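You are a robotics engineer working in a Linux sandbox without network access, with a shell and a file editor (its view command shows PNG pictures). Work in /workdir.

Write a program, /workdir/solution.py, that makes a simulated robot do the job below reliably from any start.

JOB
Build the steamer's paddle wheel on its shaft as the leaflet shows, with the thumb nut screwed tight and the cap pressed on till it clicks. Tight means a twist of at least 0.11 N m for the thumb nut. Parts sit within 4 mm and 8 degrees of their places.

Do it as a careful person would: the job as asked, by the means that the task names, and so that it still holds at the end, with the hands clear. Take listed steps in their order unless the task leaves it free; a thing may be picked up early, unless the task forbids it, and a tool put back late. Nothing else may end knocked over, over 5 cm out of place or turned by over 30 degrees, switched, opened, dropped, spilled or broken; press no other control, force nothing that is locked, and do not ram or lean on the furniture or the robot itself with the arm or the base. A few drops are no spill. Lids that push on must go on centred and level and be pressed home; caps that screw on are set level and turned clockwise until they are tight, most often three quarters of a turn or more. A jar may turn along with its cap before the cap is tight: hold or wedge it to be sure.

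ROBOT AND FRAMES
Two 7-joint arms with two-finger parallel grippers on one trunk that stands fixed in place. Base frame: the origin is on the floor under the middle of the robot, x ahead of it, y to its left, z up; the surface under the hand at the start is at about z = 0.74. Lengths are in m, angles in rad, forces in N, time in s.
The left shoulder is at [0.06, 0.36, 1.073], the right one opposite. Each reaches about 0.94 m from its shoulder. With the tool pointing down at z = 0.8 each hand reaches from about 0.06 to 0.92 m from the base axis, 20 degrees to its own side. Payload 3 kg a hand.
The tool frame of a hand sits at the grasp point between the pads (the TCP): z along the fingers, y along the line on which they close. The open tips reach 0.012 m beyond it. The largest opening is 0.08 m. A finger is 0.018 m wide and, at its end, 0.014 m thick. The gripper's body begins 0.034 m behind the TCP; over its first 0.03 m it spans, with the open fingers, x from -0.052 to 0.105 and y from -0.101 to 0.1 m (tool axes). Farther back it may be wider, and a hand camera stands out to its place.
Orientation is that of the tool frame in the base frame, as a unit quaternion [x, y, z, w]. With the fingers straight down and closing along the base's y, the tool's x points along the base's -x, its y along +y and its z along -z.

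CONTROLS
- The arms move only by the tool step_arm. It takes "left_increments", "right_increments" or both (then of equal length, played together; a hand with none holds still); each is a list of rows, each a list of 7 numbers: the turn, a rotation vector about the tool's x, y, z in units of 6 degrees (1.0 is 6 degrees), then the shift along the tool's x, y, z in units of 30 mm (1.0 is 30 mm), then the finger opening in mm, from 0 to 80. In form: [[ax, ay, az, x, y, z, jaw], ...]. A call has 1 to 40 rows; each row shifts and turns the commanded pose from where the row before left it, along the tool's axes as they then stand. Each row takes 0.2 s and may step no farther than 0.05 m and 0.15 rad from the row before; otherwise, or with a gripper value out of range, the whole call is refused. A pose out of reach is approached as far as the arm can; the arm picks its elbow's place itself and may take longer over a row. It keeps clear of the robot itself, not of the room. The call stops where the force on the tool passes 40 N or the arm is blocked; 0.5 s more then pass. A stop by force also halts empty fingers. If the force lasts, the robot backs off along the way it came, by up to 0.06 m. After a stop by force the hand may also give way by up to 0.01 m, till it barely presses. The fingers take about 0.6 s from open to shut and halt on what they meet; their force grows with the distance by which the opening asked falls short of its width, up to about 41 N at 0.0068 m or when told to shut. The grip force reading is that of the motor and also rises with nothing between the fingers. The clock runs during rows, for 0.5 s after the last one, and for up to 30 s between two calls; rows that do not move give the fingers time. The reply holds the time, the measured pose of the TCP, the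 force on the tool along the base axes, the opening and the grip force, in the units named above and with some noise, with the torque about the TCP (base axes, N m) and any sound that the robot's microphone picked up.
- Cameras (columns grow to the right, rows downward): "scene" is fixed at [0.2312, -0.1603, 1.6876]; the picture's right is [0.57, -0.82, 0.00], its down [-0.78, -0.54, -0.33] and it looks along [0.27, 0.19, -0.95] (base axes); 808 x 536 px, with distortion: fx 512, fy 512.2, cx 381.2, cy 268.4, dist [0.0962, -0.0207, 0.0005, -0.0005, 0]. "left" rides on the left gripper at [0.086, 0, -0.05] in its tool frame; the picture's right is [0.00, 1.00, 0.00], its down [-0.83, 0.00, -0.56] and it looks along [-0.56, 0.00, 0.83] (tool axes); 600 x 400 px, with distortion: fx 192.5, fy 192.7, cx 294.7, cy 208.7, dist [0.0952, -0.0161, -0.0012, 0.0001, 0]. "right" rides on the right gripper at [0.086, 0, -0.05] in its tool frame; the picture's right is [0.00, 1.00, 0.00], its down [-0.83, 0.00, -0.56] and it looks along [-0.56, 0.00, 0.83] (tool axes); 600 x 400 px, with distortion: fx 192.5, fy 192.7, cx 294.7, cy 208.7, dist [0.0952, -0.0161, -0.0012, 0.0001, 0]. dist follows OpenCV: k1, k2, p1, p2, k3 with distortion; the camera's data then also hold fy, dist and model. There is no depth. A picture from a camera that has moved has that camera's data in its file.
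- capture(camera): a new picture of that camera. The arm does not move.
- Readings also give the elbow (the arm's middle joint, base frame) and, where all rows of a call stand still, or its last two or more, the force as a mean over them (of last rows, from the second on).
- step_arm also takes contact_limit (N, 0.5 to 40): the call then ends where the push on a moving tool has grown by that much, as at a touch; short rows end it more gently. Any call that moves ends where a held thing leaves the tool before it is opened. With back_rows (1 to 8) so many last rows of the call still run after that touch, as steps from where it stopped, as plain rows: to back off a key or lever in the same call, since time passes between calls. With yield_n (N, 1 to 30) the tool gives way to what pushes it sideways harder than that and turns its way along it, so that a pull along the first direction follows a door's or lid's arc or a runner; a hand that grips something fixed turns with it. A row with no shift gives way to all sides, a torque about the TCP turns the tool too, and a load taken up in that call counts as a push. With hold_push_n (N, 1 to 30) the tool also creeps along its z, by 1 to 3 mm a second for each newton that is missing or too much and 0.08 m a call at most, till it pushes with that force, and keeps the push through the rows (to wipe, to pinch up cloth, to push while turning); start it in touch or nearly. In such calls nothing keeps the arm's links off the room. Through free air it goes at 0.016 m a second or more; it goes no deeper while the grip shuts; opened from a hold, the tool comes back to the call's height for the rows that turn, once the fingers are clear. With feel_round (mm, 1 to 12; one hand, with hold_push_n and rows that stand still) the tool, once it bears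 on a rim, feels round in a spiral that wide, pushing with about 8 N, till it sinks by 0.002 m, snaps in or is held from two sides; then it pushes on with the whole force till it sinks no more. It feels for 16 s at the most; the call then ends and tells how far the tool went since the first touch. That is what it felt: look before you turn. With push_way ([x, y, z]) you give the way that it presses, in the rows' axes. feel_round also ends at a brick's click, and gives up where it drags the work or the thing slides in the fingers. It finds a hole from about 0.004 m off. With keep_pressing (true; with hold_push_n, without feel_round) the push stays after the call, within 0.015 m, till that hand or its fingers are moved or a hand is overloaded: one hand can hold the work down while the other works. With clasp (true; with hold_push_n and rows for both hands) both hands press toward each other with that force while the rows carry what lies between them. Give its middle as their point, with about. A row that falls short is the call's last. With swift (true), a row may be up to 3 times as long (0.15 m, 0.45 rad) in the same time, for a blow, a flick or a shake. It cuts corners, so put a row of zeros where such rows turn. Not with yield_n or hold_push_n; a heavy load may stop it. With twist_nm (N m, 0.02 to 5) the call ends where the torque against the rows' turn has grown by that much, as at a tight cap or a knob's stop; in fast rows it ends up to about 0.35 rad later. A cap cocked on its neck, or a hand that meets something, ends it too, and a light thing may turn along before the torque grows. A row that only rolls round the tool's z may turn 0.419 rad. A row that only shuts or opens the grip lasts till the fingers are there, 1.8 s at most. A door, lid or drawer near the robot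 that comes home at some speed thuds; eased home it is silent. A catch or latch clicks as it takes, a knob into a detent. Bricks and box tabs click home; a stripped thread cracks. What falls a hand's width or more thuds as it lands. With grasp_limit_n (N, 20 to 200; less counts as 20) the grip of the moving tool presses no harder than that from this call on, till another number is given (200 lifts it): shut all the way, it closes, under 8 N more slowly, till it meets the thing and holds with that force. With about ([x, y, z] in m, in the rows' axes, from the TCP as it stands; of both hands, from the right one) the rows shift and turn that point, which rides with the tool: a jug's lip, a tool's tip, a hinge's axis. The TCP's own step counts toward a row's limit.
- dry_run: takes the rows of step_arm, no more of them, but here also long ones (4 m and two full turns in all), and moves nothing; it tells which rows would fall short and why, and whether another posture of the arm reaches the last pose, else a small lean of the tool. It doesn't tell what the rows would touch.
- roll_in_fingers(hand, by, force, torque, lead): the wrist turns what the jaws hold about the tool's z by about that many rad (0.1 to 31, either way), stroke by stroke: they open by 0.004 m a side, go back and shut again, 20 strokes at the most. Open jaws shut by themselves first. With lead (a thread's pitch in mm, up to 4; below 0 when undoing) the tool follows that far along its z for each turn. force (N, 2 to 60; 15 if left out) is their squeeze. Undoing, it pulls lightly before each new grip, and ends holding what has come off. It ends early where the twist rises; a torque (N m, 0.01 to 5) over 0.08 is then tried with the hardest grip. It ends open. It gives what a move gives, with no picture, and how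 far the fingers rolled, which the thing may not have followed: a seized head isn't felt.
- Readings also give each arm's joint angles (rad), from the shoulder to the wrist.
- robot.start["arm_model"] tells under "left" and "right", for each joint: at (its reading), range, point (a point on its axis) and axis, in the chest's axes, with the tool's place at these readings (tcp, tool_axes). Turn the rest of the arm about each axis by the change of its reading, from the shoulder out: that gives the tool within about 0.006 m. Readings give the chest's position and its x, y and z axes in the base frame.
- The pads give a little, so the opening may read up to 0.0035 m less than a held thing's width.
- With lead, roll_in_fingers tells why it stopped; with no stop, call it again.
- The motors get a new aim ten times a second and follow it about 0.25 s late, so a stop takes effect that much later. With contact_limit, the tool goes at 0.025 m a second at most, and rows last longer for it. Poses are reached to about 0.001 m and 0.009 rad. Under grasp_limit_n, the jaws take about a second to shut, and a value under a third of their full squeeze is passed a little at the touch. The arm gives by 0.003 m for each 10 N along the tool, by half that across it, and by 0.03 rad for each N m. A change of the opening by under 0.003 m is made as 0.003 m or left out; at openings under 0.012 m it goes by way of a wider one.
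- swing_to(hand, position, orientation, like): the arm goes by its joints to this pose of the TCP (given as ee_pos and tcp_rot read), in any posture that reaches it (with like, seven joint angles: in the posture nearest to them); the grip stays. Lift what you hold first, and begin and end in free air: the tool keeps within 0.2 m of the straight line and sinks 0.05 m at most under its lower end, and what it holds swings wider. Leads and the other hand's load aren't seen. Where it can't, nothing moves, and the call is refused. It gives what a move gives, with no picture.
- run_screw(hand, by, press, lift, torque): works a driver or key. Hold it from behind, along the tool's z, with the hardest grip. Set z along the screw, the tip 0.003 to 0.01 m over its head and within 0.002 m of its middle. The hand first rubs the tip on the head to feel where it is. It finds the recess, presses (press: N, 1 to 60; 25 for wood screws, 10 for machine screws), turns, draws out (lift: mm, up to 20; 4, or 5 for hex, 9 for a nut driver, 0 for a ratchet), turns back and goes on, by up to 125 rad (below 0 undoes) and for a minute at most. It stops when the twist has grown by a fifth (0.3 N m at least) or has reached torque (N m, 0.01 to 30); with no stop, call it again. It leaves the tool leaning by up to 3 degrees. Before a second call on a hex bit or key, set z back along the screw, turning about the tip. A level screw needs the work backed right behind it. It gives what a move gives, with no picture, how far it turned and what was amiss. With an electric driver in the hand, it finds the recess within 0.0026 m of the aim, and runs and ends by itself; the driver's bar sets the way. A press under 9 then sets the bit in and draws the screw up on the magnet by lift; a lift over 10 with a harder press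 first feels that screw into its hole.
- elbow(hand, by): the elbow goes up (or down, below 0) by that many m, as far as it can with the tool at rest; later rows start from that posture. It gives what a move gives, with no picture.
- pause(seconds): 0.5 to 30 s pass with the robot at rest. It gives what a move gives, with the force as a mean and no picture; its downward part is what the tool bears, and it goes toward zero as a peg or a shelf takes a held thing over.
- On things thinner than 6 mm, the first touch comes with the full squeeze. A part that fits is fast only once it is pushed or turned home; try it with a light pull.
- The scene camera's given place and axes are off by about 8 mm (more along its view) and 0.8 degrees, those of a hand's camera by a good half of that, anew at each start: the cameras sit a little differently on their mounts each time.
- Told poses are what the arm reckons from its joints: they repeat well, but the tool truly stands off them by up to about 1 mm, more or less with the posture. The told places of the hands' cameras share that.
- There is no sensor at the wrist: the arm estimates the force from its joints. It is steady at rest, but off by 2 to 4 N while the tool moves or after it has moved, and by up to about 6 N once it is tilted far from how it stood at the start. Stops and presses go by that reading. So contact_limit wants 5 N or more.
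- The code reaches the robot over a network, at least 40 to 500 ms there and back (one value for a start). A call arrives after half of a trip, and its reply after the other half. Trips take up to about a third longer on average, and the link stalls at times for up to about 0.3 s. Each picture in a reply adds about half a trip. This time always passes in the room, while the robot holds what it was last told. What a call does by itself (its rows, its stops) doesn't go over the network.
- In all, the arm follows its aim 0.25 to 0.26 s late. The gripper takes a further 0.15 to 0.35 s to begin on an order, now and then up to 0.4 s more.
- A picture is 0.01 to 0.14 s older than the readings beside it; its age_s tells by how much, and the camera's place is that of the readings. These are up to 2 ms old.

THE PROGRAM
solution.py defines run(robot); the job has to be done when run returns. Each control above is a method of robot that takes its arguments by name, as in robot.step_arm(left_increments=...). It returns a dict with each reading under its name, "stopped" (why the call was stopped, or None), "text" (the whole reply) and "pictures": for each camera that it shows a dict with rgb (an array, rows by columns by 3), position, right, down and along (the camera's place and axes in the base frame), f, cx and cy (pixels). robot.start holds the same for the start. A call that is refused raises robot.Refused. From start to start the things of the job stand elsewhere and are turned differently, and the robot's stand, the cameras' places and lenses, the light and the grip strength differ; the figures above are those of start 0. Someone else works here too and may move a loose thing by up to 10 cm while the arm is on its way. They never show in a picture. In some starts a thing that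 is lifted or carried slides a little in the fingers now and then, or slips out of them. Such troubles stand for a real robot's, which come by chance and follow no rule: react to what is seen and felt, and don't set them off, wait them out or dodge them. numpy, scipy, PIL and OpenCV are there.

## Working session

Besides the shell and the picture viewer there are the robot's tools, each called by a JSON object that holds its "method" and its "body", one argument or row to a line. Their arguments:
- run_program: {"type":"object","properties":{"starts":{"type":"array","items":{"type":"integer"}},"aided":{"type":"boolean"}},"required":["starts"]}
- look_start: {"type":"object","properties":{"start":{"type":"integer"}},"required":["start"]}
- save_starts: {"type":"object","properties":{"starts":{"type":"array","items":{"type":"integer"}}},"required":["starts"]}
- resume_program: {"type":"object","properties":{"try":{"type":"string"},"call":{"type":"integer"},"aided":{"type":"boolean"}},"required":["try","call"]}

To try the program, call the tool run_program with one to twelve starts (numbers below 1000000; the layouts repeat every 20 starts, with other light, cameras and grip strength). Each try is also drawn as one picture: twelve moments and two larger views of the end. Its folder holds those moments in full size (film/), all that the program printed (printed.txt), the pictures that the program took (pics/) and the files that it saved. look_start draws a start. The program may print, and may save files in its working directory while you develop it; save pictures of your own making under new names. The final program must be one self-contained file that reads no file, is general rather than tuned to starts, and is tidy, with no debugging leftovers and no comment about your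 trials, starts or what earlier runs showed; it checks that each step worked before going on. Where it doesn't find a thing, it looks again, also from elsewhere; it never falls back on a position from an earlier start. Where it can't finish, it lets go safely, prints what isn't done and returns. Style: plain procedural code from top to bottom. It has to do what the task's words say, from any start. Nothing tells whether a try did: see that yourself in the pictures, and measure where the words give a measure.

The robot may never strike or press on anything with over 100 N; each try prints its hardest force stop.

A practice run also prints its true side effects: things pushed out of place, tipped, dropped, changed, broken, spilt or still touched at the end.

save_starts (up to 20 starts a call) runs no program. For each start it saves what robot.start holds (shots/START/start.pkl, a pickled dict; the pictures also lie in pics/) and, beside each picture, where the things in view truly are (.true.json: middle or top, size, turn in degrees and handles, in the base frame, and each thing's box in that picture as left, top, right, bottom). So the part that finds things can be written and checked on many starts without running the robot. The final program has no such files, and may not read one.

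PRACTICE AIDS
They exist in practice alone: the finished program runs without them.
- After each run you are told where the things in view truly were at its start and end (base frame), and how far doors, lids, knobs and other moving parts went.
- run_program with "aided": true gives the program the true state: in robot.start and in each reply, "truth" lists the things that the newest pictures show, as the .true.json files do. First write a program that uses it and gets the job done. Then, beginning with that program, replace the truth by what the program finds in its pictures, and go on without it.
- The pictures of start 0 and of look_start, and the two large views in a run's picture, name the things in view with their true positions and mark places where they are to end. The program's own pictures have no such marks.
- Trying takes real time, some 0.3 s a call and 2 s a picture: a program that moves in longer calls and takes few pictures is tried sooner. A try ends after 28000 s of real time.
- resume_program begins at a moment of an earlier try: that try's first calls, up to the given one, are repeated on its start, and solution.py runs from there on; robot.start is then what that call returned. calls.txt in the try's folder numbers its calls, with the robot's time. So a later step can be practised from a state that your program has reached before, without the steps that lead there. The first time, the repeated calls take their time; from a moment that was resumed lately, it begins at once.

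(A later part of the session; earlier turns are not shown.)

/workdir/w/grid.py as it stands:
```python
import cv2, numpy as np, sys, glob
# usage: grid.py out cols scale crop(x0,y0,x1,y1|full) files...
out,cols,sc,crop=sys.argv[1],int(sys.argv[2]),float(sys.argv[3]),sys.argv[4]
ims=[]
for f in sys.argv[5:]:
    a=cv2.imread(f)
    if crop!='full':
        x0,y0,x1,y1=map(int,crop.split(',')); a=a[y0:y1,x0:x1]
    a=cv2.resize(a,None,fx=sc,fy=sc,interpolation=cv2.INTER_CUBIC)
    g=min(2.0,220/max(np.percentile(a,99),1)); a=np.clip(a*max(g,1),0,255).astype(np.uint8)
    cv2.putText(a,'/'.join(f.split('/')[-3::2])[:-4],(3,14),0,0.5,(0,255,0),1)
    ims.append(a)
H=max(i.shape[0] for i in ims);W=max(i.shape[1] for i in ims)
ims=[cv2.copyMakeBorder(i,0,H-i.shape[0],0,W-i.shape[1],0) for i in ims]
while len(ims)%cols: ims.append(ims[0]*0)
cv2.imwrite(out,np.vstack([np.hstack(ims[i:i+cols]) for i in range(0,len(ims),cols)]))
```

{"method": "run_program", "body": {
  "starts": [21,22,24],
  "aided": true
}}

```text
start 21: the program ran to its end; ended at 15 s after 13 calls; force stops 0; side effects: none; picture: runs/008_start21/film.png
truly, at the start (base frame, m): wheel shaft stand middle [0.634, 0.161, 0.827], turned 9.0 degrees; wheel rim middle [0.472, 0.376, 0.758], turned -89.0 degrees; wheel rim middle [0.64, 0.368, 0.758], turned 79.0 degrees; spacer sleeve middle [0.472, 0.251, 0.773], turned -21.0 degrees; paddle board middle [0.509, -0.06, 0.787], turned -89.0 degrees; paddle board middle [0.569, -0.059, 0.787], turned -89.0 degrees; paddle board middle [0.629, -0.059, 0.787], turned -89.0 degrees; paddle board middle [0.689, -0.058, 0.787], turned -89.0 degrees; paddle board middle [0.51, -0.132, 0.787], turned -89.0 degrees; paddle board middle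 [0.57, -0.131, 0.787], turned -89.0 degrees; paddle board middle [0.63, -0.131, 0.787], turned -89.0 degrees; paddle board middle [0.69, -0.13, 0.787], turned -89.0 degrees; belt pulley middle [0.487, 0.092, 0.755], turned 146.0 degrees; thrust collar middle [0.642, 0.245, 0.754], turned 14.0 degrees; thumb nut middle [0.464, 0.157, 0.756], turned -10.0 degrees; shaft cap middle [0.524, 0.16, 0.757], turned -133.0 degrees
truly, at the end (base frame, m): wheel shaft stand middle [0.634, 0.161, 0.827], turned 9.0 degrees; wheel rim middle [0.472, 0.376, 0.758], turned -89.0 degrees; wheel rim middle [0.64, 0.368, 0.758], turned 79.0 degrees; spacer sleeve middle [0.472, 0.251, 0.773], turned -21.0 degrees; paddle board middle [0.509, -0.06, 0.787], turned -89.0 degrees; paddle board middle [0.569, -0.059, 0.787], turned -89.0 degrees; paddle board middle [0.629, -0.059, 0.787], turned -89.0 degrees; paddle board middle [0.689, -0.058, 0.787], turned -89.0 degrees; paddle board middle [0.51, -0.132, 0.787], turned -89.0 degrees; paddle board middle [0.57, -0.131, 0.787], turned -89.0 degrees; paddle board middle [0.63, -0.131, 0.787], turned -89.0 degrees; paddle board middle [0.69, -0.13, 0.787], turned -89.0 degrees; belt pulley middle [0.487, 0.092, 0.755], turned 146.0 degrees; thrust collar middle [0.642, 0.245, 0.754], turned 14.0 degrees; thumb nut middle [0.464, 0.157, 0.756], turned -10.0 degrees; shaft cap middle [0.524, 0.16, 0.757], turned -133.0 degrees
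right [ 0.2 -0.3  0.2 -0.2 -0.1 -0.2] [-0.   -0.    0.    0.01  0.   -0.01 -0.01] None 1.3 1.6
eye [ 8.5000e+01  4.0000e-01 -5.0400e+01 -4.6790e+02 -4.6800e+02  1.5183e+03]
left [-0.3 -0.1 -0.3 -0.5  0.   0. ] [ 0.  0. -0. -0. -0.  0.  0.] None 2.3 2.6
eye [ 8.6900e+01 -8.0000e-01 -4.9500e+01 -4.6620e+02 -4.7050e+02  1.5185e+03]
right [ 0.1  0.1 -0.7 -0.1  0.  -0.1] [-0.03  0.    0.04  0.   -0.01 -0.    0.01] None 1.5 1.7
eye [ 8.5100e+01  4.0000e-01 -4.9300e+01 -4.6880e+02 -4.6750e+02  1.5179e+03]
right [ 0.4 -0.1 -0.   0.2  0.   0. ] [-0.03  0.    0.05  0.   -0.03 -0.    0.02] None 1.8 1.9
eye [ 8.4600e+01  5.0000e-01 -5.0000e+01 -4.6940e+02 -4.6620e+02  1.5191e+03]
right [ 0.4 -0.1  0.  -0.2 -0.1 -0.1] [ 0.   -0.   -0.01  0.   -0.   -0.   -0.  ] None 3.5 3.7
left [ 0.1  0.3  0.3 -0.   0.3  0.1] [ 0.    0.    0.   -0.   -0.    0.01 -0.  ] None 1.3 2.4
eye [ 8.6700e+01 -1.1000e+00 -4.9900e+01 -4.6990e+02 -4.6920e+02  1.5185e+03]
left [-0.4  1.3 -0.6 -0.   0.1  0.1] [ 0.    0.   -0.01 -0.    0.    0.   -0.  ] None 2.5 2.2
eye [ 8.6600e+01 -9.0000e-01 -4.9500e+01 -4.6840e+02 -4.6820e+02  1.5192e+03]

start 22: the program ran to its end; ended at 19 s after 13 calls; force stops 0; side effects: none; picture: runs/008_start22/film.png
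truly, at the start (base frame, m): wheel shaft stand middle [0.455, -0.045, 0.827], turned -118.0 degrees; wheel rim middle [0.379, 0.13, 0.758], turned 30.0 degrees; wheel rim middle [0.569, 0.177, 0.758], turned -86.0 degrees; spacer sleeve middle [0.379, -0.166, 0.773], turned -144.0 degrees; paddle board middle [0.37, -0.214, 0.787], turned -96.0 degrees; paddle board middle [0.43, -0.22, 0.787], turned -96.0 degrees; paddle board middle [0.49, -0.227, 0.787], turned -96.0 degrees; paddle board middle [0.549, -0.233, 0.787], turned -96.0 degrees; paddle board middle [0.363, -0.286, 0.787], turned -96.0 degrees; paddle board middle [0.422, -0.292, 0.787], turned -96.0 degrees; paddle board middle [0.482, -0.298, 0.787], turned -96.0 degrees; paddle board middle [0.542, -0.305, 0.787], turned -96.0 degrees; belt pulley middle [0.345, -0.105, 0.755], turned -10.0 degrees; thrust collar middle [0.547, -0.144, 0.754], turned -123.0 degrees; thumb nut middle [0.608, -0.043, 0.756], turned -174.0 degrees; shaft cap middle [0.426, -0.165, 0.757], turned 136.0 degrees
truly, at the end (base frame, m): wheel shaft stand middle [0.455, -0.045, 0.827], turned -118.0 degrees; wheel rim middle [0.379, 0.13, 0.758], turned 30.0 degrees; wheel rim middle [0.569, 0.177, 0.758], turned -86.0 degrees; spacer sleeve middle [0.379, -0.166, 0.773], turned -144.0 degrees; paddle board middle [0.37, -0.214, 0.787], turned -96.0 degrees; paddle board middle [0.43, -0.22, 0.787], turned -96.0 degrees; paddle board middle [0.49, -0.227, 0.787], turned -96.0 degrees; paddle board middle [0.549, -0.233, 0.787], turned -96.0 degrees; paddle board middle [0.363, -0.286, 0.787], turned -96.0 degrees; paddle board middle [0.422, -0.292, 0.787], turned -96.0 degrees; paddle board middle [0.482, -0.298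, 0.787], turned -96.0 degrees; paddle board middle [0.542, -0.305, 0.787], turned -96.0 degrees; belt pulley middle [0.345, -0.105, 0.755], turned -10.0 degrees; thrust collar middle [0.547, -0.144, 0.754], turned -123.0 degrees; thumb nut middle [0.608, -0.043, 0.756], turned -174.0 degrees; shaft cap middle [0.426, -0.165, 0.757], turned 136.0 degrees
left [ 0.1 -1.7  0.3 -0.1 -0.1 -0. ] [ 0.02 -0.   -0.02  0.    0.   -0.    0.  ] None 2.2 2.6
eye [  86.4    2.1  -49.7 -467.8 -469.5 1520.5]
right [-0.4 -0.8  0.2  0.1  0.1  0.1] [-0.03  0.    0.03 -0.   -0.01  0.    0.01] None 3.1 2.8
eye [ 8.6200e+01 -1.0000e+00 -4.9800e+01 -4.6930e+02 -4.6880e+02  1.5197e+03]
right [-0.3 -0.5 -0.3  0.1  0.1  0.1] [ 0.02  0.   -0.02 -0.   -0.    0.    0.  ] None 3.1 3.3
eye [ 8.5800e+01 -9.0000e-01 -5.0000e+01 -4.6860e+02 -4.6900e+02  1.5192e+03]
right [-0.1 -1.5 -0.3  0.1  0.1  0.1] [-0.1   0.    0.09 -0.   -0.01  0.    0.01] None 2.4 2.2
eye [ 8.5900e+01 -1.0000e+00 -4.9800e+01 -4.6940e+02 -4.6930e+02  1.5195e+03]
right [ 0.1  0.5  0.2 -0.3  0.  -0.1] [ 0.01  0.   -0.01 -0.   -0.    0.    0.  ] None 3.3 3.7
left [ 0.2  0.2 -0.2 -0.   0.1  0.1] [-0.09  0.    0.09 -0.   -0.01 -0.    0.  ] None 2.4 2.4
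eye [ 8.660e+01  9.000e-01 -4.960e+01 -4.694e+02 -4.687e+02  1.519e+03]
left [-0.2  0.1  0.1 -0.1  0.1  0.1] [ 0.01  0.   -0.01 -0.    0.    0.   -0.  ] None 2.0 2.0
eye [ 8.6400e+01  1.4000e+00 -5.0000e+01 -4.6760e+02 -4.7030e+02  1.5188e+03]

start 24: the program ran to its end; ended at 19 s after 13 calls; force stops 0; side effects: none; picture: runs/008_start24/film.png
truly, at the start (base frame, m): wheel shaft stand middle [0.743, -0.043, 0.827], turned 11.0 degrees; wheel rim middle [0.553, 0.188, 0.758], turned -91.0 degrees; wheel rim middle [0.735, 0.171, 0.758], turned 86.0 degrees; spacer sleeve middle [0.542, -0.133, 0.773], turned -124.0 degrees; paddle board middle [0.534, -0.23, 0.787], turned -91.0 degrees; paddle board middle [0.594, -0.231, 0.787], turned -91.0 degrees; paddle board middle [0.654, -0.232, 0.787], turned -91.0 degrees; paddle board middle [0.714, -0.233, 0.787], turned -91.0 degrees; paddle board middle [0.533, -0.302, 0.787], turned -91.0 degrees; paddle board middle [0.593, -0.303, 0.787], turned -91.0 degrees; paddle board middle [0.653, -0.304, 0.787], turned -91.0 degrees; paddle board middle [0.713, -0.305, 0.787], turned -91.0 degrees; belt pulley middle [0.503, 0.063, 0.755], turned -132.0 degrees; thrust collar middle [0.641, 0.043, 0.754], turned 148.0 degrees; thumb nut middle [0.593, 0.029, 0.756], turned -74.0 degrees; shaft cap middle [0.751, -0.267, 0.757], turned -20.0 degrees
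truly, at the end (base frame, m): wheel shaft stand middle [0.743, -0.043, 0.827], turned 11.0 degrees; wheel rim middle [0.553, 0.188, 0.758], turned -91.0 degrees; wheel rim middle [0.735, 0.171, 0.758], turned 86.0 degrees; spacer sleeve middle [0.542, -0.133, 0.773], turned -124.0 degrees; paddle board middle [0.534, -0.23, 0.787], turned -91.0 degrees; paddle board middle [0.594, -0.231, 0.787], turned -91.0 degrees; paddle board middle [0.654, -0.232, 0.787], turned -91.0 degrees; paddle board middle [0.714, -0.233, 0.787], turned -91.0 degrees; paddle board middle [0.533, -0.302, 0.787], turned -91.0 degrees; paddle board middle [0.593, -0.303, 0.787], turned -91.0 degrees; paddle board middle [0.653, -0.304, 0.787], turned -91.0 degrees; paddle board middle [0.713, -0.305, 0.787], turned -91.0 degrees; belt pulley middle [0.503, 0.063, 0.755], turned -132.0 degrees; thrust collar middle [0.641, 0.043, 0.754], turned 148.0 degrees; thumb nut middle [0.593, 0.029, 0.756], turned -74.0 degrees; shaft cap middle [0.751, -0.267, 0.757], turned -20.0 degrees
right [ 0.2  1.2  0.2 -0.1 -0.1 -0. ] [ 0. -0. -0.  0.  0. -0. -0.] None 2.0 2.4
eye [ 8.6000e+01  2.0000e-01 -4.9800e+01 -4.6490e+02 -4.6860e+02  1.5203e+03]
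left [ 0.1  0.   0.2  0.2 -0.3  0. ] [-0.   -0.    0.    0.01  0.   -0.01 -0.  ] None 2.5 2.2
eye [ 8.5700e+01 -1.1000e+00 -5.0300e+01 -4.6730e+02 -4.6360e+02  1.5195e+03]
right [ 0.3  1.2 -0.  -0.  -0.1  0.1] [-0.  0.  0.  0. -0. -0.  0.] None 2.7 2.9
eye [ 8.5800e+01  6.0000e-01 -4.9900e+01 -4.6720e+02 -4.6740e+02  1.5178e+03]
right [ 0.5 -0.9 -0.3 -0.  -0.1  0.1] [-0.01 -0.    0.01  0.   -0.01 -0.    0.  ] None 2.6 2.4
eye [ 8.6000e+01  1.0000e+00 -4.9800e+01 -4.6710e+02 -4.6730e+02  1.5185e+03]
right [-0.3  0.2 -0.2  0.1 -0.1 -0.2] [ 0.01  0.   -0.01 -0.   -0.01 -0.    0.  ] None 4.4 4.5
left [-0.4 -0.3  0.3  0.   0.   0. ] [-0.01  0.    0.01  0.   -0.01 -0.    0.  ] None 1.5 2.6
eye [ 8.5900e+01 -5.0000e-01 -5.0200e+01 -4.6660e+02 -4.6670e+02  1.5199e+03]
left [ 0.1 -0.7  0.1 -0.1  0.   0.1] [-0.01  0.    0.02 -0.01 -0.02 -0.    0.01] None 2.5 2.4
eye [ 8.5700e+01  1.0000e-01 -5.0200e+01 -4.6640e+02 -4.6850e+02  1.5172e+03]
```

```bash
cd /workdir; for D in $(ls -d runs/* | tail -3); do F+=($(ls $D/pics/*.png | tail -n +4)); done;  python3 w/grid.py w/a.png 6 0.55 full ${F[@]}; ls $D/pics
```

```text
000_left.json
000_left.png
000_right.json
000_right.png
000_scene.json
000_scene.png
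002_right.json
002_right.png
004_left.json
004_left.png
007_right.json
007_right.png
009_right.json
009_right.png
013_left.json
013_left.png
015_left.json
015_left.png
```

View /workdir/w/a.png

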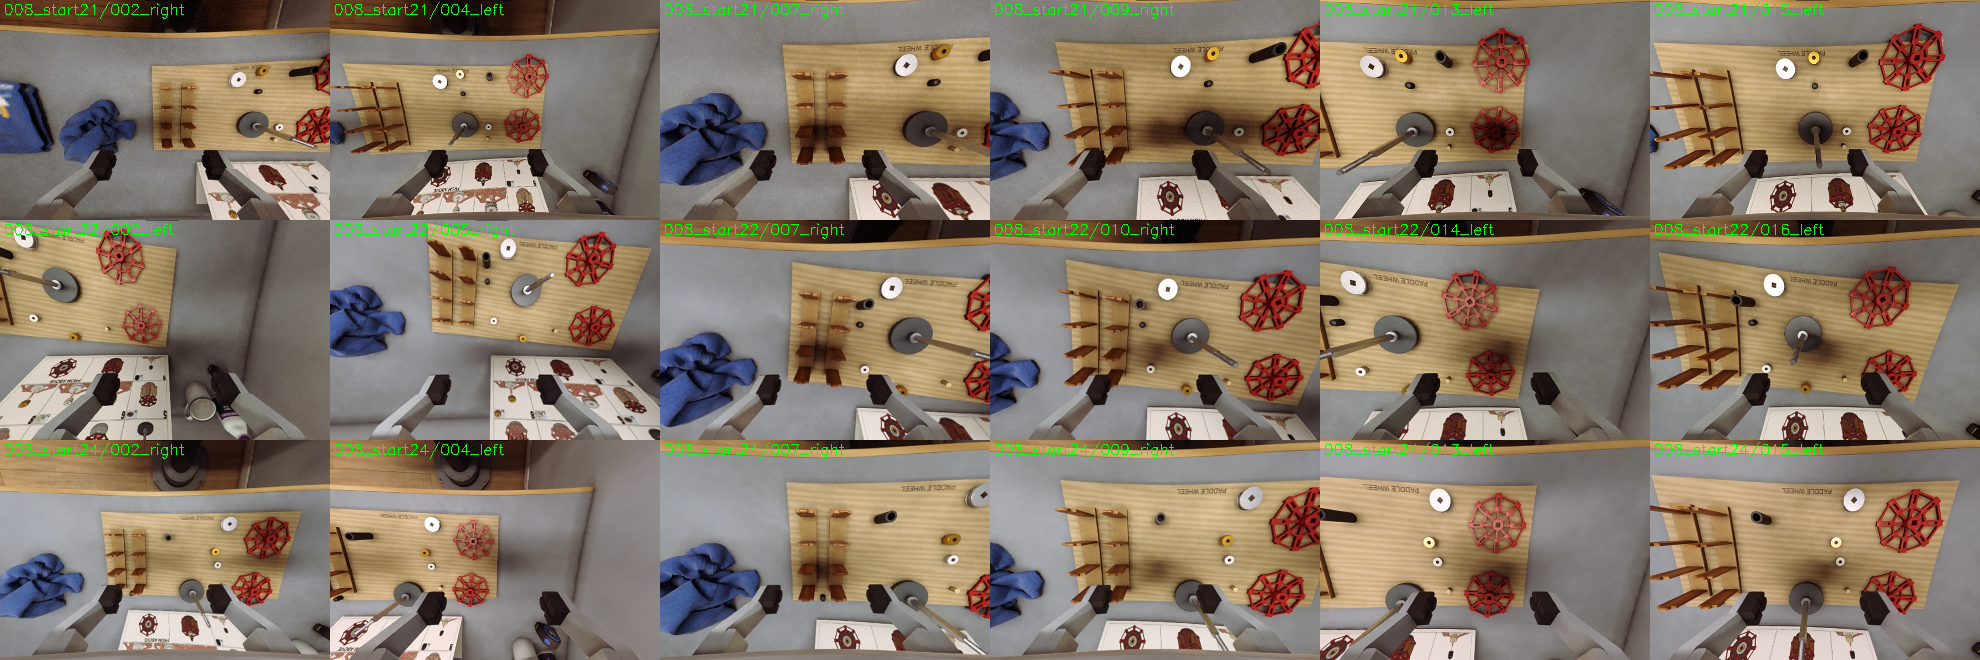

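```bash
cd /workdir; ls; ls w runs; cat w/p1_geom.py; cat w/p2_fit.py
```

```text
pics
runs
shots
solution.py
start0
w
runs:
002_start7
003_start0
004_start0
005_start0
006_start0
007_start3
008_start21
008_start22
008_start24

w:
a.png
b.png
c.png
grid.py
io_.py
m0.png
m12.png
m16.png
m4.png
m8.png
main_probe.py
mont.py
mount7.pkl
n14.png
n8.png
p1_geom.py
p2_fit.py
p3_move.py
probe_lib.py
t1.py
t2.py
t3.py
vis.py
import cv2
import numpy as np
from scipy.spatial import cKDTree
from scipy.spatial.transform import Rotation

MM = 0.001
DEG = np.pi / 180


# ---------------------------------------------------------------- poses

def frame(p=(0, 0, 0), yaw=0.0):
    """An upright pose as a 4 x 4 matrix."""
    pose = np.eye(4)
    pose[:2, :2] = [[np.cos(yaw), -np.sin(yaw)], [np.sin(yaw), np.cos(yaw)]]
    pose[:3, 3] = p
    return pose


def twist(v):
    """The pose that shifts by v[:3] and turns by the rotation vector v[3:]."""
    pose = frame(v[:3])
    pose[:3, :3] = Rotation.from_rotvec(v[3:]).as_matrix()
    return pose


def untwist(pose):
    return np.r_[pose[:3, 3], Rotation.from_matrix(pose[:3, :3]).as_rotvec()]


def inv(pose):
    return np.linalg.inv(pose)


def apply(pose, points):
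    return np.asarray(points) @ pose[:3, :3].T + pose[:3, 3]


def yaw_of(pose):
    return np.arctan2(pose[1, 0], pose[0, 0])


def tilt_of(pose):
    return np.arccos(np.clip(pose[2, 2], -1, 1))


def wrap(angle, period=2 * np.pi):
    return (angle + period / 2) % period - period / 2


def unit(v):
    return v / np.maximum(np.linalg.norm(v, axis=-1, keepdims=True), 1e-12)


# ---------------------------------------------------------------- shapes of the parts (mm)

def prism(low, z0, z1, high=None, smooth=False):
    """A convex solid between two counter-clockwise outlines: its face planes and its edges."""
    a = np.c_[low, np.full(len(low), z0)] * MM
    b = np.c_[low if high is None else high, np.full(len(low), z1)] * MM
    side = unit(np.cross(np.roll(a, -1, 0) - a, b - a))
    up = np.array([0, 0, 1.0])
    planes = np.vstack([np.c_[side, -(side * a).sum(1)], [*up, -z1 * MM], [*-up, z0 * MM]])
    edges = []
    for i in range(len(a)):
        j = (i + 1) % len(a)
        edges += [(b[i], b[j], up, side[i], False), (a[i], a[j], -up, side[i], False),
                  (a[i], b[i], side[i - 1], side[i], smooth)]
    return {"planes": planes, "edges": edges}


def oblong(x0, x1, y0, y1, yaw=0.0):
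    return np.array([[x0, y0], [x1, y0], [x1, y1], [x0, y1]]) @ frame(yaw=yaw)[:2, :2].T


def circle(radius, count=32):
    angles = np.arange(count) * 2 * np.pi / count
    return radius * (1 + 3.3 / count ** 2) * np.c_[np.cos(angles), np.sin(angles)]


def box(x0, x1, y0, y1, z0, z1, yaw=0.0):
    return prism(oblong(x0, x1, y0, y1, yaw), z0, z1)


def drum(radius, z0, z1, top_radius=None):
    return prism(circle(radius), z0, z1, circle(top_radius or radius), smooth=True)


def mouth(outline, z):
    """The edges of a hole in a top face."""
    a = np.c_[outline, np.full(len(outline), z)] * MM
    up = np.array([0, 0, 1.0])
    return [(p, q, up, unit(np.cross(up, q - p)), False) for p, q in zip(a, np.roll(a, -1, 0))]


def shape(solids, holes=(), step=1.0):
    """A union of convex solids, with points strung along the edges that are not buried in it."""
    rows = []
    for p, q, n1, n2, smooth in [e for s in solids for e in s["edges"]] + list(holes):
        count = max(1, round(np.linalg.norm(q - p) / (step * MM)))
        for t in (np.arange(count) + 0.5) / count:
            rows.append(np.r_[p + t * (q - p), unit(q - p), n1, n2, smooth, np.linalg.norm(q - p) / count])
    rows = np.array(rows)
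    model = {"planes": np.vstack([s["planes"] for s in solids]),
             "first": np.cumsum([0] + [len(s["planes"]) for s in solids[:-1]])}
    keep = np.ones(len(rows), bool)
    if len(solids) > 1:
        p, n1, n2 = rows[:, :3], rows[:, 6:9], rows[:, 9:12]
        own = np.arange(len(rows)) < len(rows) - sum(
            max(1, round(np.linalg.norm(e[1] - e[0]) / (step * MM))) for e in holes)
        cos = (n1 * n2).sum(1, keepdims=True)
        for way in (unit(n1 + n2), unit(n1 - cos * n2) - 0.3 * n2, unit(n2 - cos * n1) - 0.3 * n1):
            depth = (p + 5e-5 * way) @ model["planes"][:, :3].T + model["planes"][:, 3]
            buried = (np.maximum.reduceat(depth, model["first"], 1) < 0).any(1)
            keep &= ~(buried & own & (rows[:, 12] == 0))
    rows = rows[keep]
    model.update(point=rows[:, :3], along=rows[:, 3:6], n1=rows[:, 6:9], n2=rows[:, 9:12],
                 smooth=rows[:, 12] > 0, span=rows[:, 13], hole=np.zeros(len(rows), bool))
    if len(solids) > 1:
        model["hole"] = ~own[keep]
    return model


# ---------------------------------------------------------------- cameras and the fitting of shapes

MOUNT = {}


def make_view(hand, picture, tool=None, gap=0.08):
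    """A picture with its camera's told pose, its lens, and the pose of the tool that carries it."""
    told = frame(picture["position"])
    axes = np.array([picture["right"], picture["down"], picture["along"]], float).T
    told[:3, :3] = Rotation.from_matrix(axes).as_matrix()
    rgb = np.asarray(picture["rgb"])
    lens = np.array([[picture["f"], 0, picture["cx"]], [0, picture["fy"], picture["cy"]], [0, 0, 1.0]])
    return {"hand": hand, "told": told, "lens": lens, "dist": np.array(picture["dist"], float), "rgb": rgb,
            "smooth": cv2.GaussianBlur(rgb.astype(np.float32), (0, 0), 0.5), "tool": tool, "gap": gap,
            "slack": np.eye(4), "bias": 0.0}


def camera_of(view):
    return view["told"] @ MOUNT.get(view["hand"], np.eye(4)) @ view["slack"]


def project(view, points):
    """Pixels of points that are given in the camera's frame."""
    k1, k2, p1, p2 = view["dist"][:4]
    depth = np.maximum(points[..., 2], 1e-4)
    x, y = points[..., 0] / depth, points[..., 1] / depth
    rr = x * x + y * y
    near = np.minimum(rr, 3.5)
    gain = 1 + k1 * near + k2 * near * near
    u = x * gain + 2 * p1 * x * y + p2 * (near + 2 * x * x)
    v = y * gain + 2 * p2 * x * y + p1 * (near + 2 * y * y)
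    lens = view["lens"]
    return np.stack([lens[0, 0] * u + lens[0, 2], lens[1, 1] * v + lens[1, 2]], -1)


def pixels(view, points):
    return project(view, apply(inv(camera_of(view)), points))


def sample(image, uv):
    flat = uv.reshape(-1, 2).astype(np.float32)
    count = len(flat)
    flat = np.vstack([flat, np.zeros((-count % 1024, 2), np.float32)]).reshape(-1, 1024, 2)
    values = cv2.remap(image, flat, None, cv2.INTER_CUBIC, borderMode=cv2.BORDER_REPLICATE)
    return values.reshape(flat.shape[0] * 1024, -1)[:count].reshape(uv.shape[:-1] + (-1,))


def hidden(model, pose, eye, points, margin=-1e-4):
    """Which points the shape, grown by the margin, hides from the eye."""
    back = inv(pose)
    normals, offsets = model["planes"][:, :3].astype(np.float32), (model["planes"][:, 3] - margin).astype(np.float32)
    at_point = apply(back, points).astype(np.float32) @ normals.T + offsets
    at_eye = normals @ apply(back, eye).astype(np.float32) + offsets
    with np.errstate(divide="ignore", invalid="ignore"):
        cut = at_point / (at_point - at_eye)
    enter = np.where(at_point > 0, np.where(at_eye > 0, 2, cut), 0)
    leave = np.where((at_eye > 0) & (at_point <= 0), cut, 1)
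    return (np.maximum.reduceat(enter, model["first"], 1) < np.minimum.reduceat(leave, model["first"], 1)).any(1)


def hand_blocks(view):
    """The fingers and the body of the camera's own hand, as things that hide others."""
    if view["tool"] is None:
        return []
    half = view["gap"] / 2
    return [(SHAPES["finger"], view["tool"] @ frame(yaw=turn) @ frame((0, half, 0))) for turn in (0, np.pi)] + [
        (SHAPES["palm"], view["tool"])]


def item(kind, pose, free=(5, 5, 0, 0, 0, 0), hand=None):
    """A part at a pose, in the base frame or in a hand's; free tells how well that is known (mm and degrees)."""
    return {"kind": kind, "pose": pose.copy(), "hand": hand,
            "free": np.maximum(np.array(free, float), 1e-4) * np.repeat([MM, DEG], 3)}


def placed(thing, view):
    return view["tool"] @ thing["pose"] if thing["hand"] else thing["pose"]


def visible_edges(view, things, blocks=(), margin=1.5 * MM, apart=2.0):
    """The edge points of the things that the view shows clear of other edges."""
    camera = camera_of(view)
    eye, back = camera[:3, 3], inv(camera)
    height, width = view["rgb"].shape[:2]
    poses = [placed(t, view) for t in things]
    found = []
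    for number, (thing, pose) in enumerate(zip(things, poses)):
        model = SHAPES[thing["kind"]]
        sight = unit(apply(inv(pose), eye) - model["point"])
        face1, face2 = (model["n1"] * sight).sum(1), (model["n2"] * sight).sum(1)
        shown = np.where(model["smooth"], (face1 > 0) != (face2 > 0), (face1 > 0) | (face2 > 0))
        index = np.flatnonzero(np.where(model["hole"], face1 > 0.15, shown))
        local = apply(back @ pose, model["point"][index])
        uv = project(view, local)
        inside = (local[:, 2] > 0.02) & (uv > 8).all(1) & (uv < [width - 9, height - 9]).all(1)
        index = index[inside]
        for other, other_pose in zip(things, poses):
            if len(index):
                index = index[~hidden(SHAPES[other["kind"]], other_pose, eye, apply(pose, model["point"][index]))]
        for block, block_pose in list(blocks) + hand_blocks(view):
            if len(index):
                index = index[~hidden(block, block_pose, eye, apply(pose, model["point"][index]), margin)]
        point = model["point"][index]
        uv = project(view, apply(back @ pose, point))
        run = project(view, apply(back @ pose, point + model["along"][index] * model["span"][index, None])) - uv
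        found.append((np.full(len(index), number), point, uv, unit(run) @ [[0, 1], [-1, 0]],
                      np.linalg.norm(run, axis=1)))
    owner, point, uv, normal, length = (np.concatenate(c) for c in zip(*found))
    keep = np.ones(len(uv), bool)
    if apart and len(uv):
        run = normal @ [[0, -1], [1, 0]] * length[:, None]
        tree = cKDTree(np.vstack([uv, uv + run / 3, uv - run / 3]))
        for offset in np.r_[np.arange(1.0, apart + 0.01, 0.5), -np.arange(1.0, apart + 0.01, 0.5)]:
            keep &= tree.query(uv + offset * normal)[0] > 0.5
    return {"owner": owner[keep], "point": point[keep], "uv": uv[keep], "normal": normal[keep],
            "length": np.minimum(length[keep], 2.5)}


def find_edges(view, edges, reach):
    """For each edge point the picture's edge nearby: its pixel, its contrast and its side of brightness."""
    steps = np.arange(-reach - 1, reach + 1.01, 0.5)
    normal = edges["normal"]
    line = edges["uv"][:, None] + steps[:, None] * normal[:, None]
    along = normal @ [[0, -1], [1, 0]]
    colour = sum(sample(view["smooth"], line + s * along[:, None]) for s in (-0.8, 0, 0.8)) / 3
    change = colour[:, 2:] - colour[:, :-2]
    slope = np.linalg.norm(change, axis=2)
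    peak = (slope[:, 1:-1] >= slope[:, :-2]) & (slope[:, 1:-1] > slope[:, 2:])
    liking = peak * slope[:, 1:-1] * np.exp(-(steps[2:-2] / reach) ** 2)
    rows, best = np.arange(len(slope)), liking.argmax(1) + 1
    before, top, after = slope[rows, best - 1], slope[rows, best], slope[rows, best + 1]
    offset = steps[best + 1] + 0.25 * np.clip((after - before) / np.maximum(2 * top - before - after, 1e-6), -1, 1)
    contrast = top * (liking.max(1) > 0)
    return edges["uv"] + offset[:, None] * normal, contrast, np.sign(change[rows, best].sum(1))


def fit(views, things, blocks=(), reaches=(4, 2.5, 1.5, 1.5), mount=None, slack=(0.25, 0.04)):
    """Moves the things till their edges lie on those in the pictures, by robust least squares.

    With mount (mm, degrees) the cameras' seats are adjusted too; slack is each view's own error.
    Each thing gets a "match", the share of its visible edges that the pictures bear out.
    """
    hands = sorted({v["hand"] for v in views})
    at_mount = 6 * len(things)
    at_view = at_mount + 6 * len(hands)
    scale = np.repeat([MM, DEG], 3)
    spread = np.concatenate(
        [t["free"] for t in things] + [np.repeat(mount or (1e-4, 1e-4), 3) * scale] * len(hands)
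        + [np.r_[np.repeat(slack if len(views) > 1 else (1e-4, 1e-4), 3) * scale, 0.3]] * len(views))
    moved = np.zeros(len(spread))
    for view in views:
        view["slack"] = np.eye(4)
    for reach in reaches:
        seen = [visible_edges(v, things, blocks, margin=(mount or (1.5,))[0] * MM) for v in views]
        pairs = [(n, v, e, *find_edges(v, e, reach)) for n, (v, e) in enumerate(zip(views, seen)) if len(e["uv"])]
        for _ in range(4):
            system, pull = np.diag(spread ** -2), -moved / spread ** 2
            good, total = np.zeros(len(things)), np.zeros(len(things))
            for number, view, edges, target, contrast, side in pairs:
                back = inv(camera_of(view))
                to_camera = np.array([back @ placed(t, view) for t in things])[edges["owner"]]
                local = np.einsum("nij,nj->ni", to_camera[:, :3, :3], edges["point"]) + to_camera[:, :3, 3]
                uv, normal = project(view, local), edges["normal"]
                rate = np.stack([((project(view, local + d) - uv) * normal).sum(1) for d in np.eye(3) * 1e-6], 1) / 1e-6
                miss = ((target - uv) * normal).sum(1) - view["bias"] * side
                weight = edges["length"] * np.clip((contrast - 2) / 8, 0, 1) / (1 + (miss / (0.25 * reach)) ** 2)
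                slopes = np.zeros((len(uv), len(spread)))
                own = np.einsum("nij,ni->nj", to_camera[:, :3, :3], rate)
                columns = 6 * edges["owner"][:, None] + np.arange(6)
                slopes[np.arange(len(uv))[:, None], columns] = np.c_[own, np.cross(edges["point"], own)]
                by_camera = -np.c_[rate, np.cross(local, rate)]
                first = at_mount + 6 * hands.index(view["hand"])
                slopes[:, first:first + 6] = by_camera
                slopes[:, at_view + 7 * number:at_view + 7 * number + 7] = np.c_[by_camera, side]
                system += slopes.T @ (slopes * weight[:, None])
                pull += slopes.T @ (weight * miss)
                np.add.at(total, edges["owner"], edges["length"])
                np.add.at(good, edges["owner"], edges["length"] * (contrast > 4) * (np.abs(miss) < 0.6))
            change = spread * np.linalg.solve(system * np.outer(spread, spread), pull * spread)
            moved += change
            for n, thing in enumerate(things):
                thing["pose"] = thing["pose"] @ twist(change[6 * n:6 * n + 6])
            for n, hand in enumerate(hands):
                MOUNT[hand] = MOUNT.get(hand, np.eye(4)) @ twist(change[at_mount + 6 * n:at_mount + 6 * n + 6])
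            for n, view in enumerate(views):
                view["slack"] = view["slack"] @ twist(change[at_view + 7 * n:at_view + 7 * n + 6])
                view["bias"] += change[at_view + 7 * n + 6]
    doubt = spread * np.sqrt(np.diag(np.linalg.inv(system * np.outer(spread, spread))))
    for n, thing in enumerate(things):
        thing.update(match=good[n] / max(total[n], 1), seen=total[n], doubt=doubt[6 * n:6 * n + 6])


def span(half, step):
    count = int(half / step + 0.5)
    return np.arange(-count, count + 1) * step


def search(views, thing, x=(0,), y=(0,), z=(0,), yaw=(0,), blocks=(), blur=0.8):
    """Tries a grid of shifts (mm) and turns (degrees) and leaves the thing where the pictures' edges agree most."""
    shifts = np.stack(np.meshgrid(x, y, z), -1).reshape(-1, 3) * MM
    scores = np.zeros((len(yaw), len(shifts)))
    for view in views:
        gx, gy = (cv2.Sobel(view["smooth"], -1, *d, scale=0.125) for d in ((1, 0), (0, 1)))
        tensor = cv2.GaussianBlur(np.dstack([(gx * gx).sum(2), (gx * gy).sum(2), (gy * gy).sum(2)]), (0, 0), blur)
        for row, turn in enumerate(yaw):
            turned = dict(thing, pose=thing["pose"] @ frame(yaw=turn * DEG))
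            edges = visible_edges(view, [turned], blocks, apart=0)
            if len(edges["uv"]) < 10:
                continue
            pick = np.unique(np.linspace(0, len(edges["uv"]) - 1, 350).astype(int))
            points = apply(frame(yaw=turn * DEG), edges["point"][pick]) + shifts[:, None]
            uv = project(view, apply(inv(camera_of(view)) @ placed(thing, view), points))
            xx, xy, yy = np.moveaxis(sample(tensor, uv), -1, 0)
            nx, ny = edges["normal"][pick].T
            across = np.sqrt(np.maximum(xx * nx * nx + 2 * xy * nx * ny + yy * ny * ny, 0))
            along = np.sqrt(np.maximum(xx + yy - across ** 2, 0))
            length = edges["length"][pick]
            scores[row] += ((across - along) / (across + along + 8)) @ length / length.sum()
    row, column = np.unravel_index(scores.argmax(), scores.shape)
    thing["pose"] = thing["pose"] @ frame(shifts[column], yaw[row] * DEG)
    return scores.max() / len(views)
```

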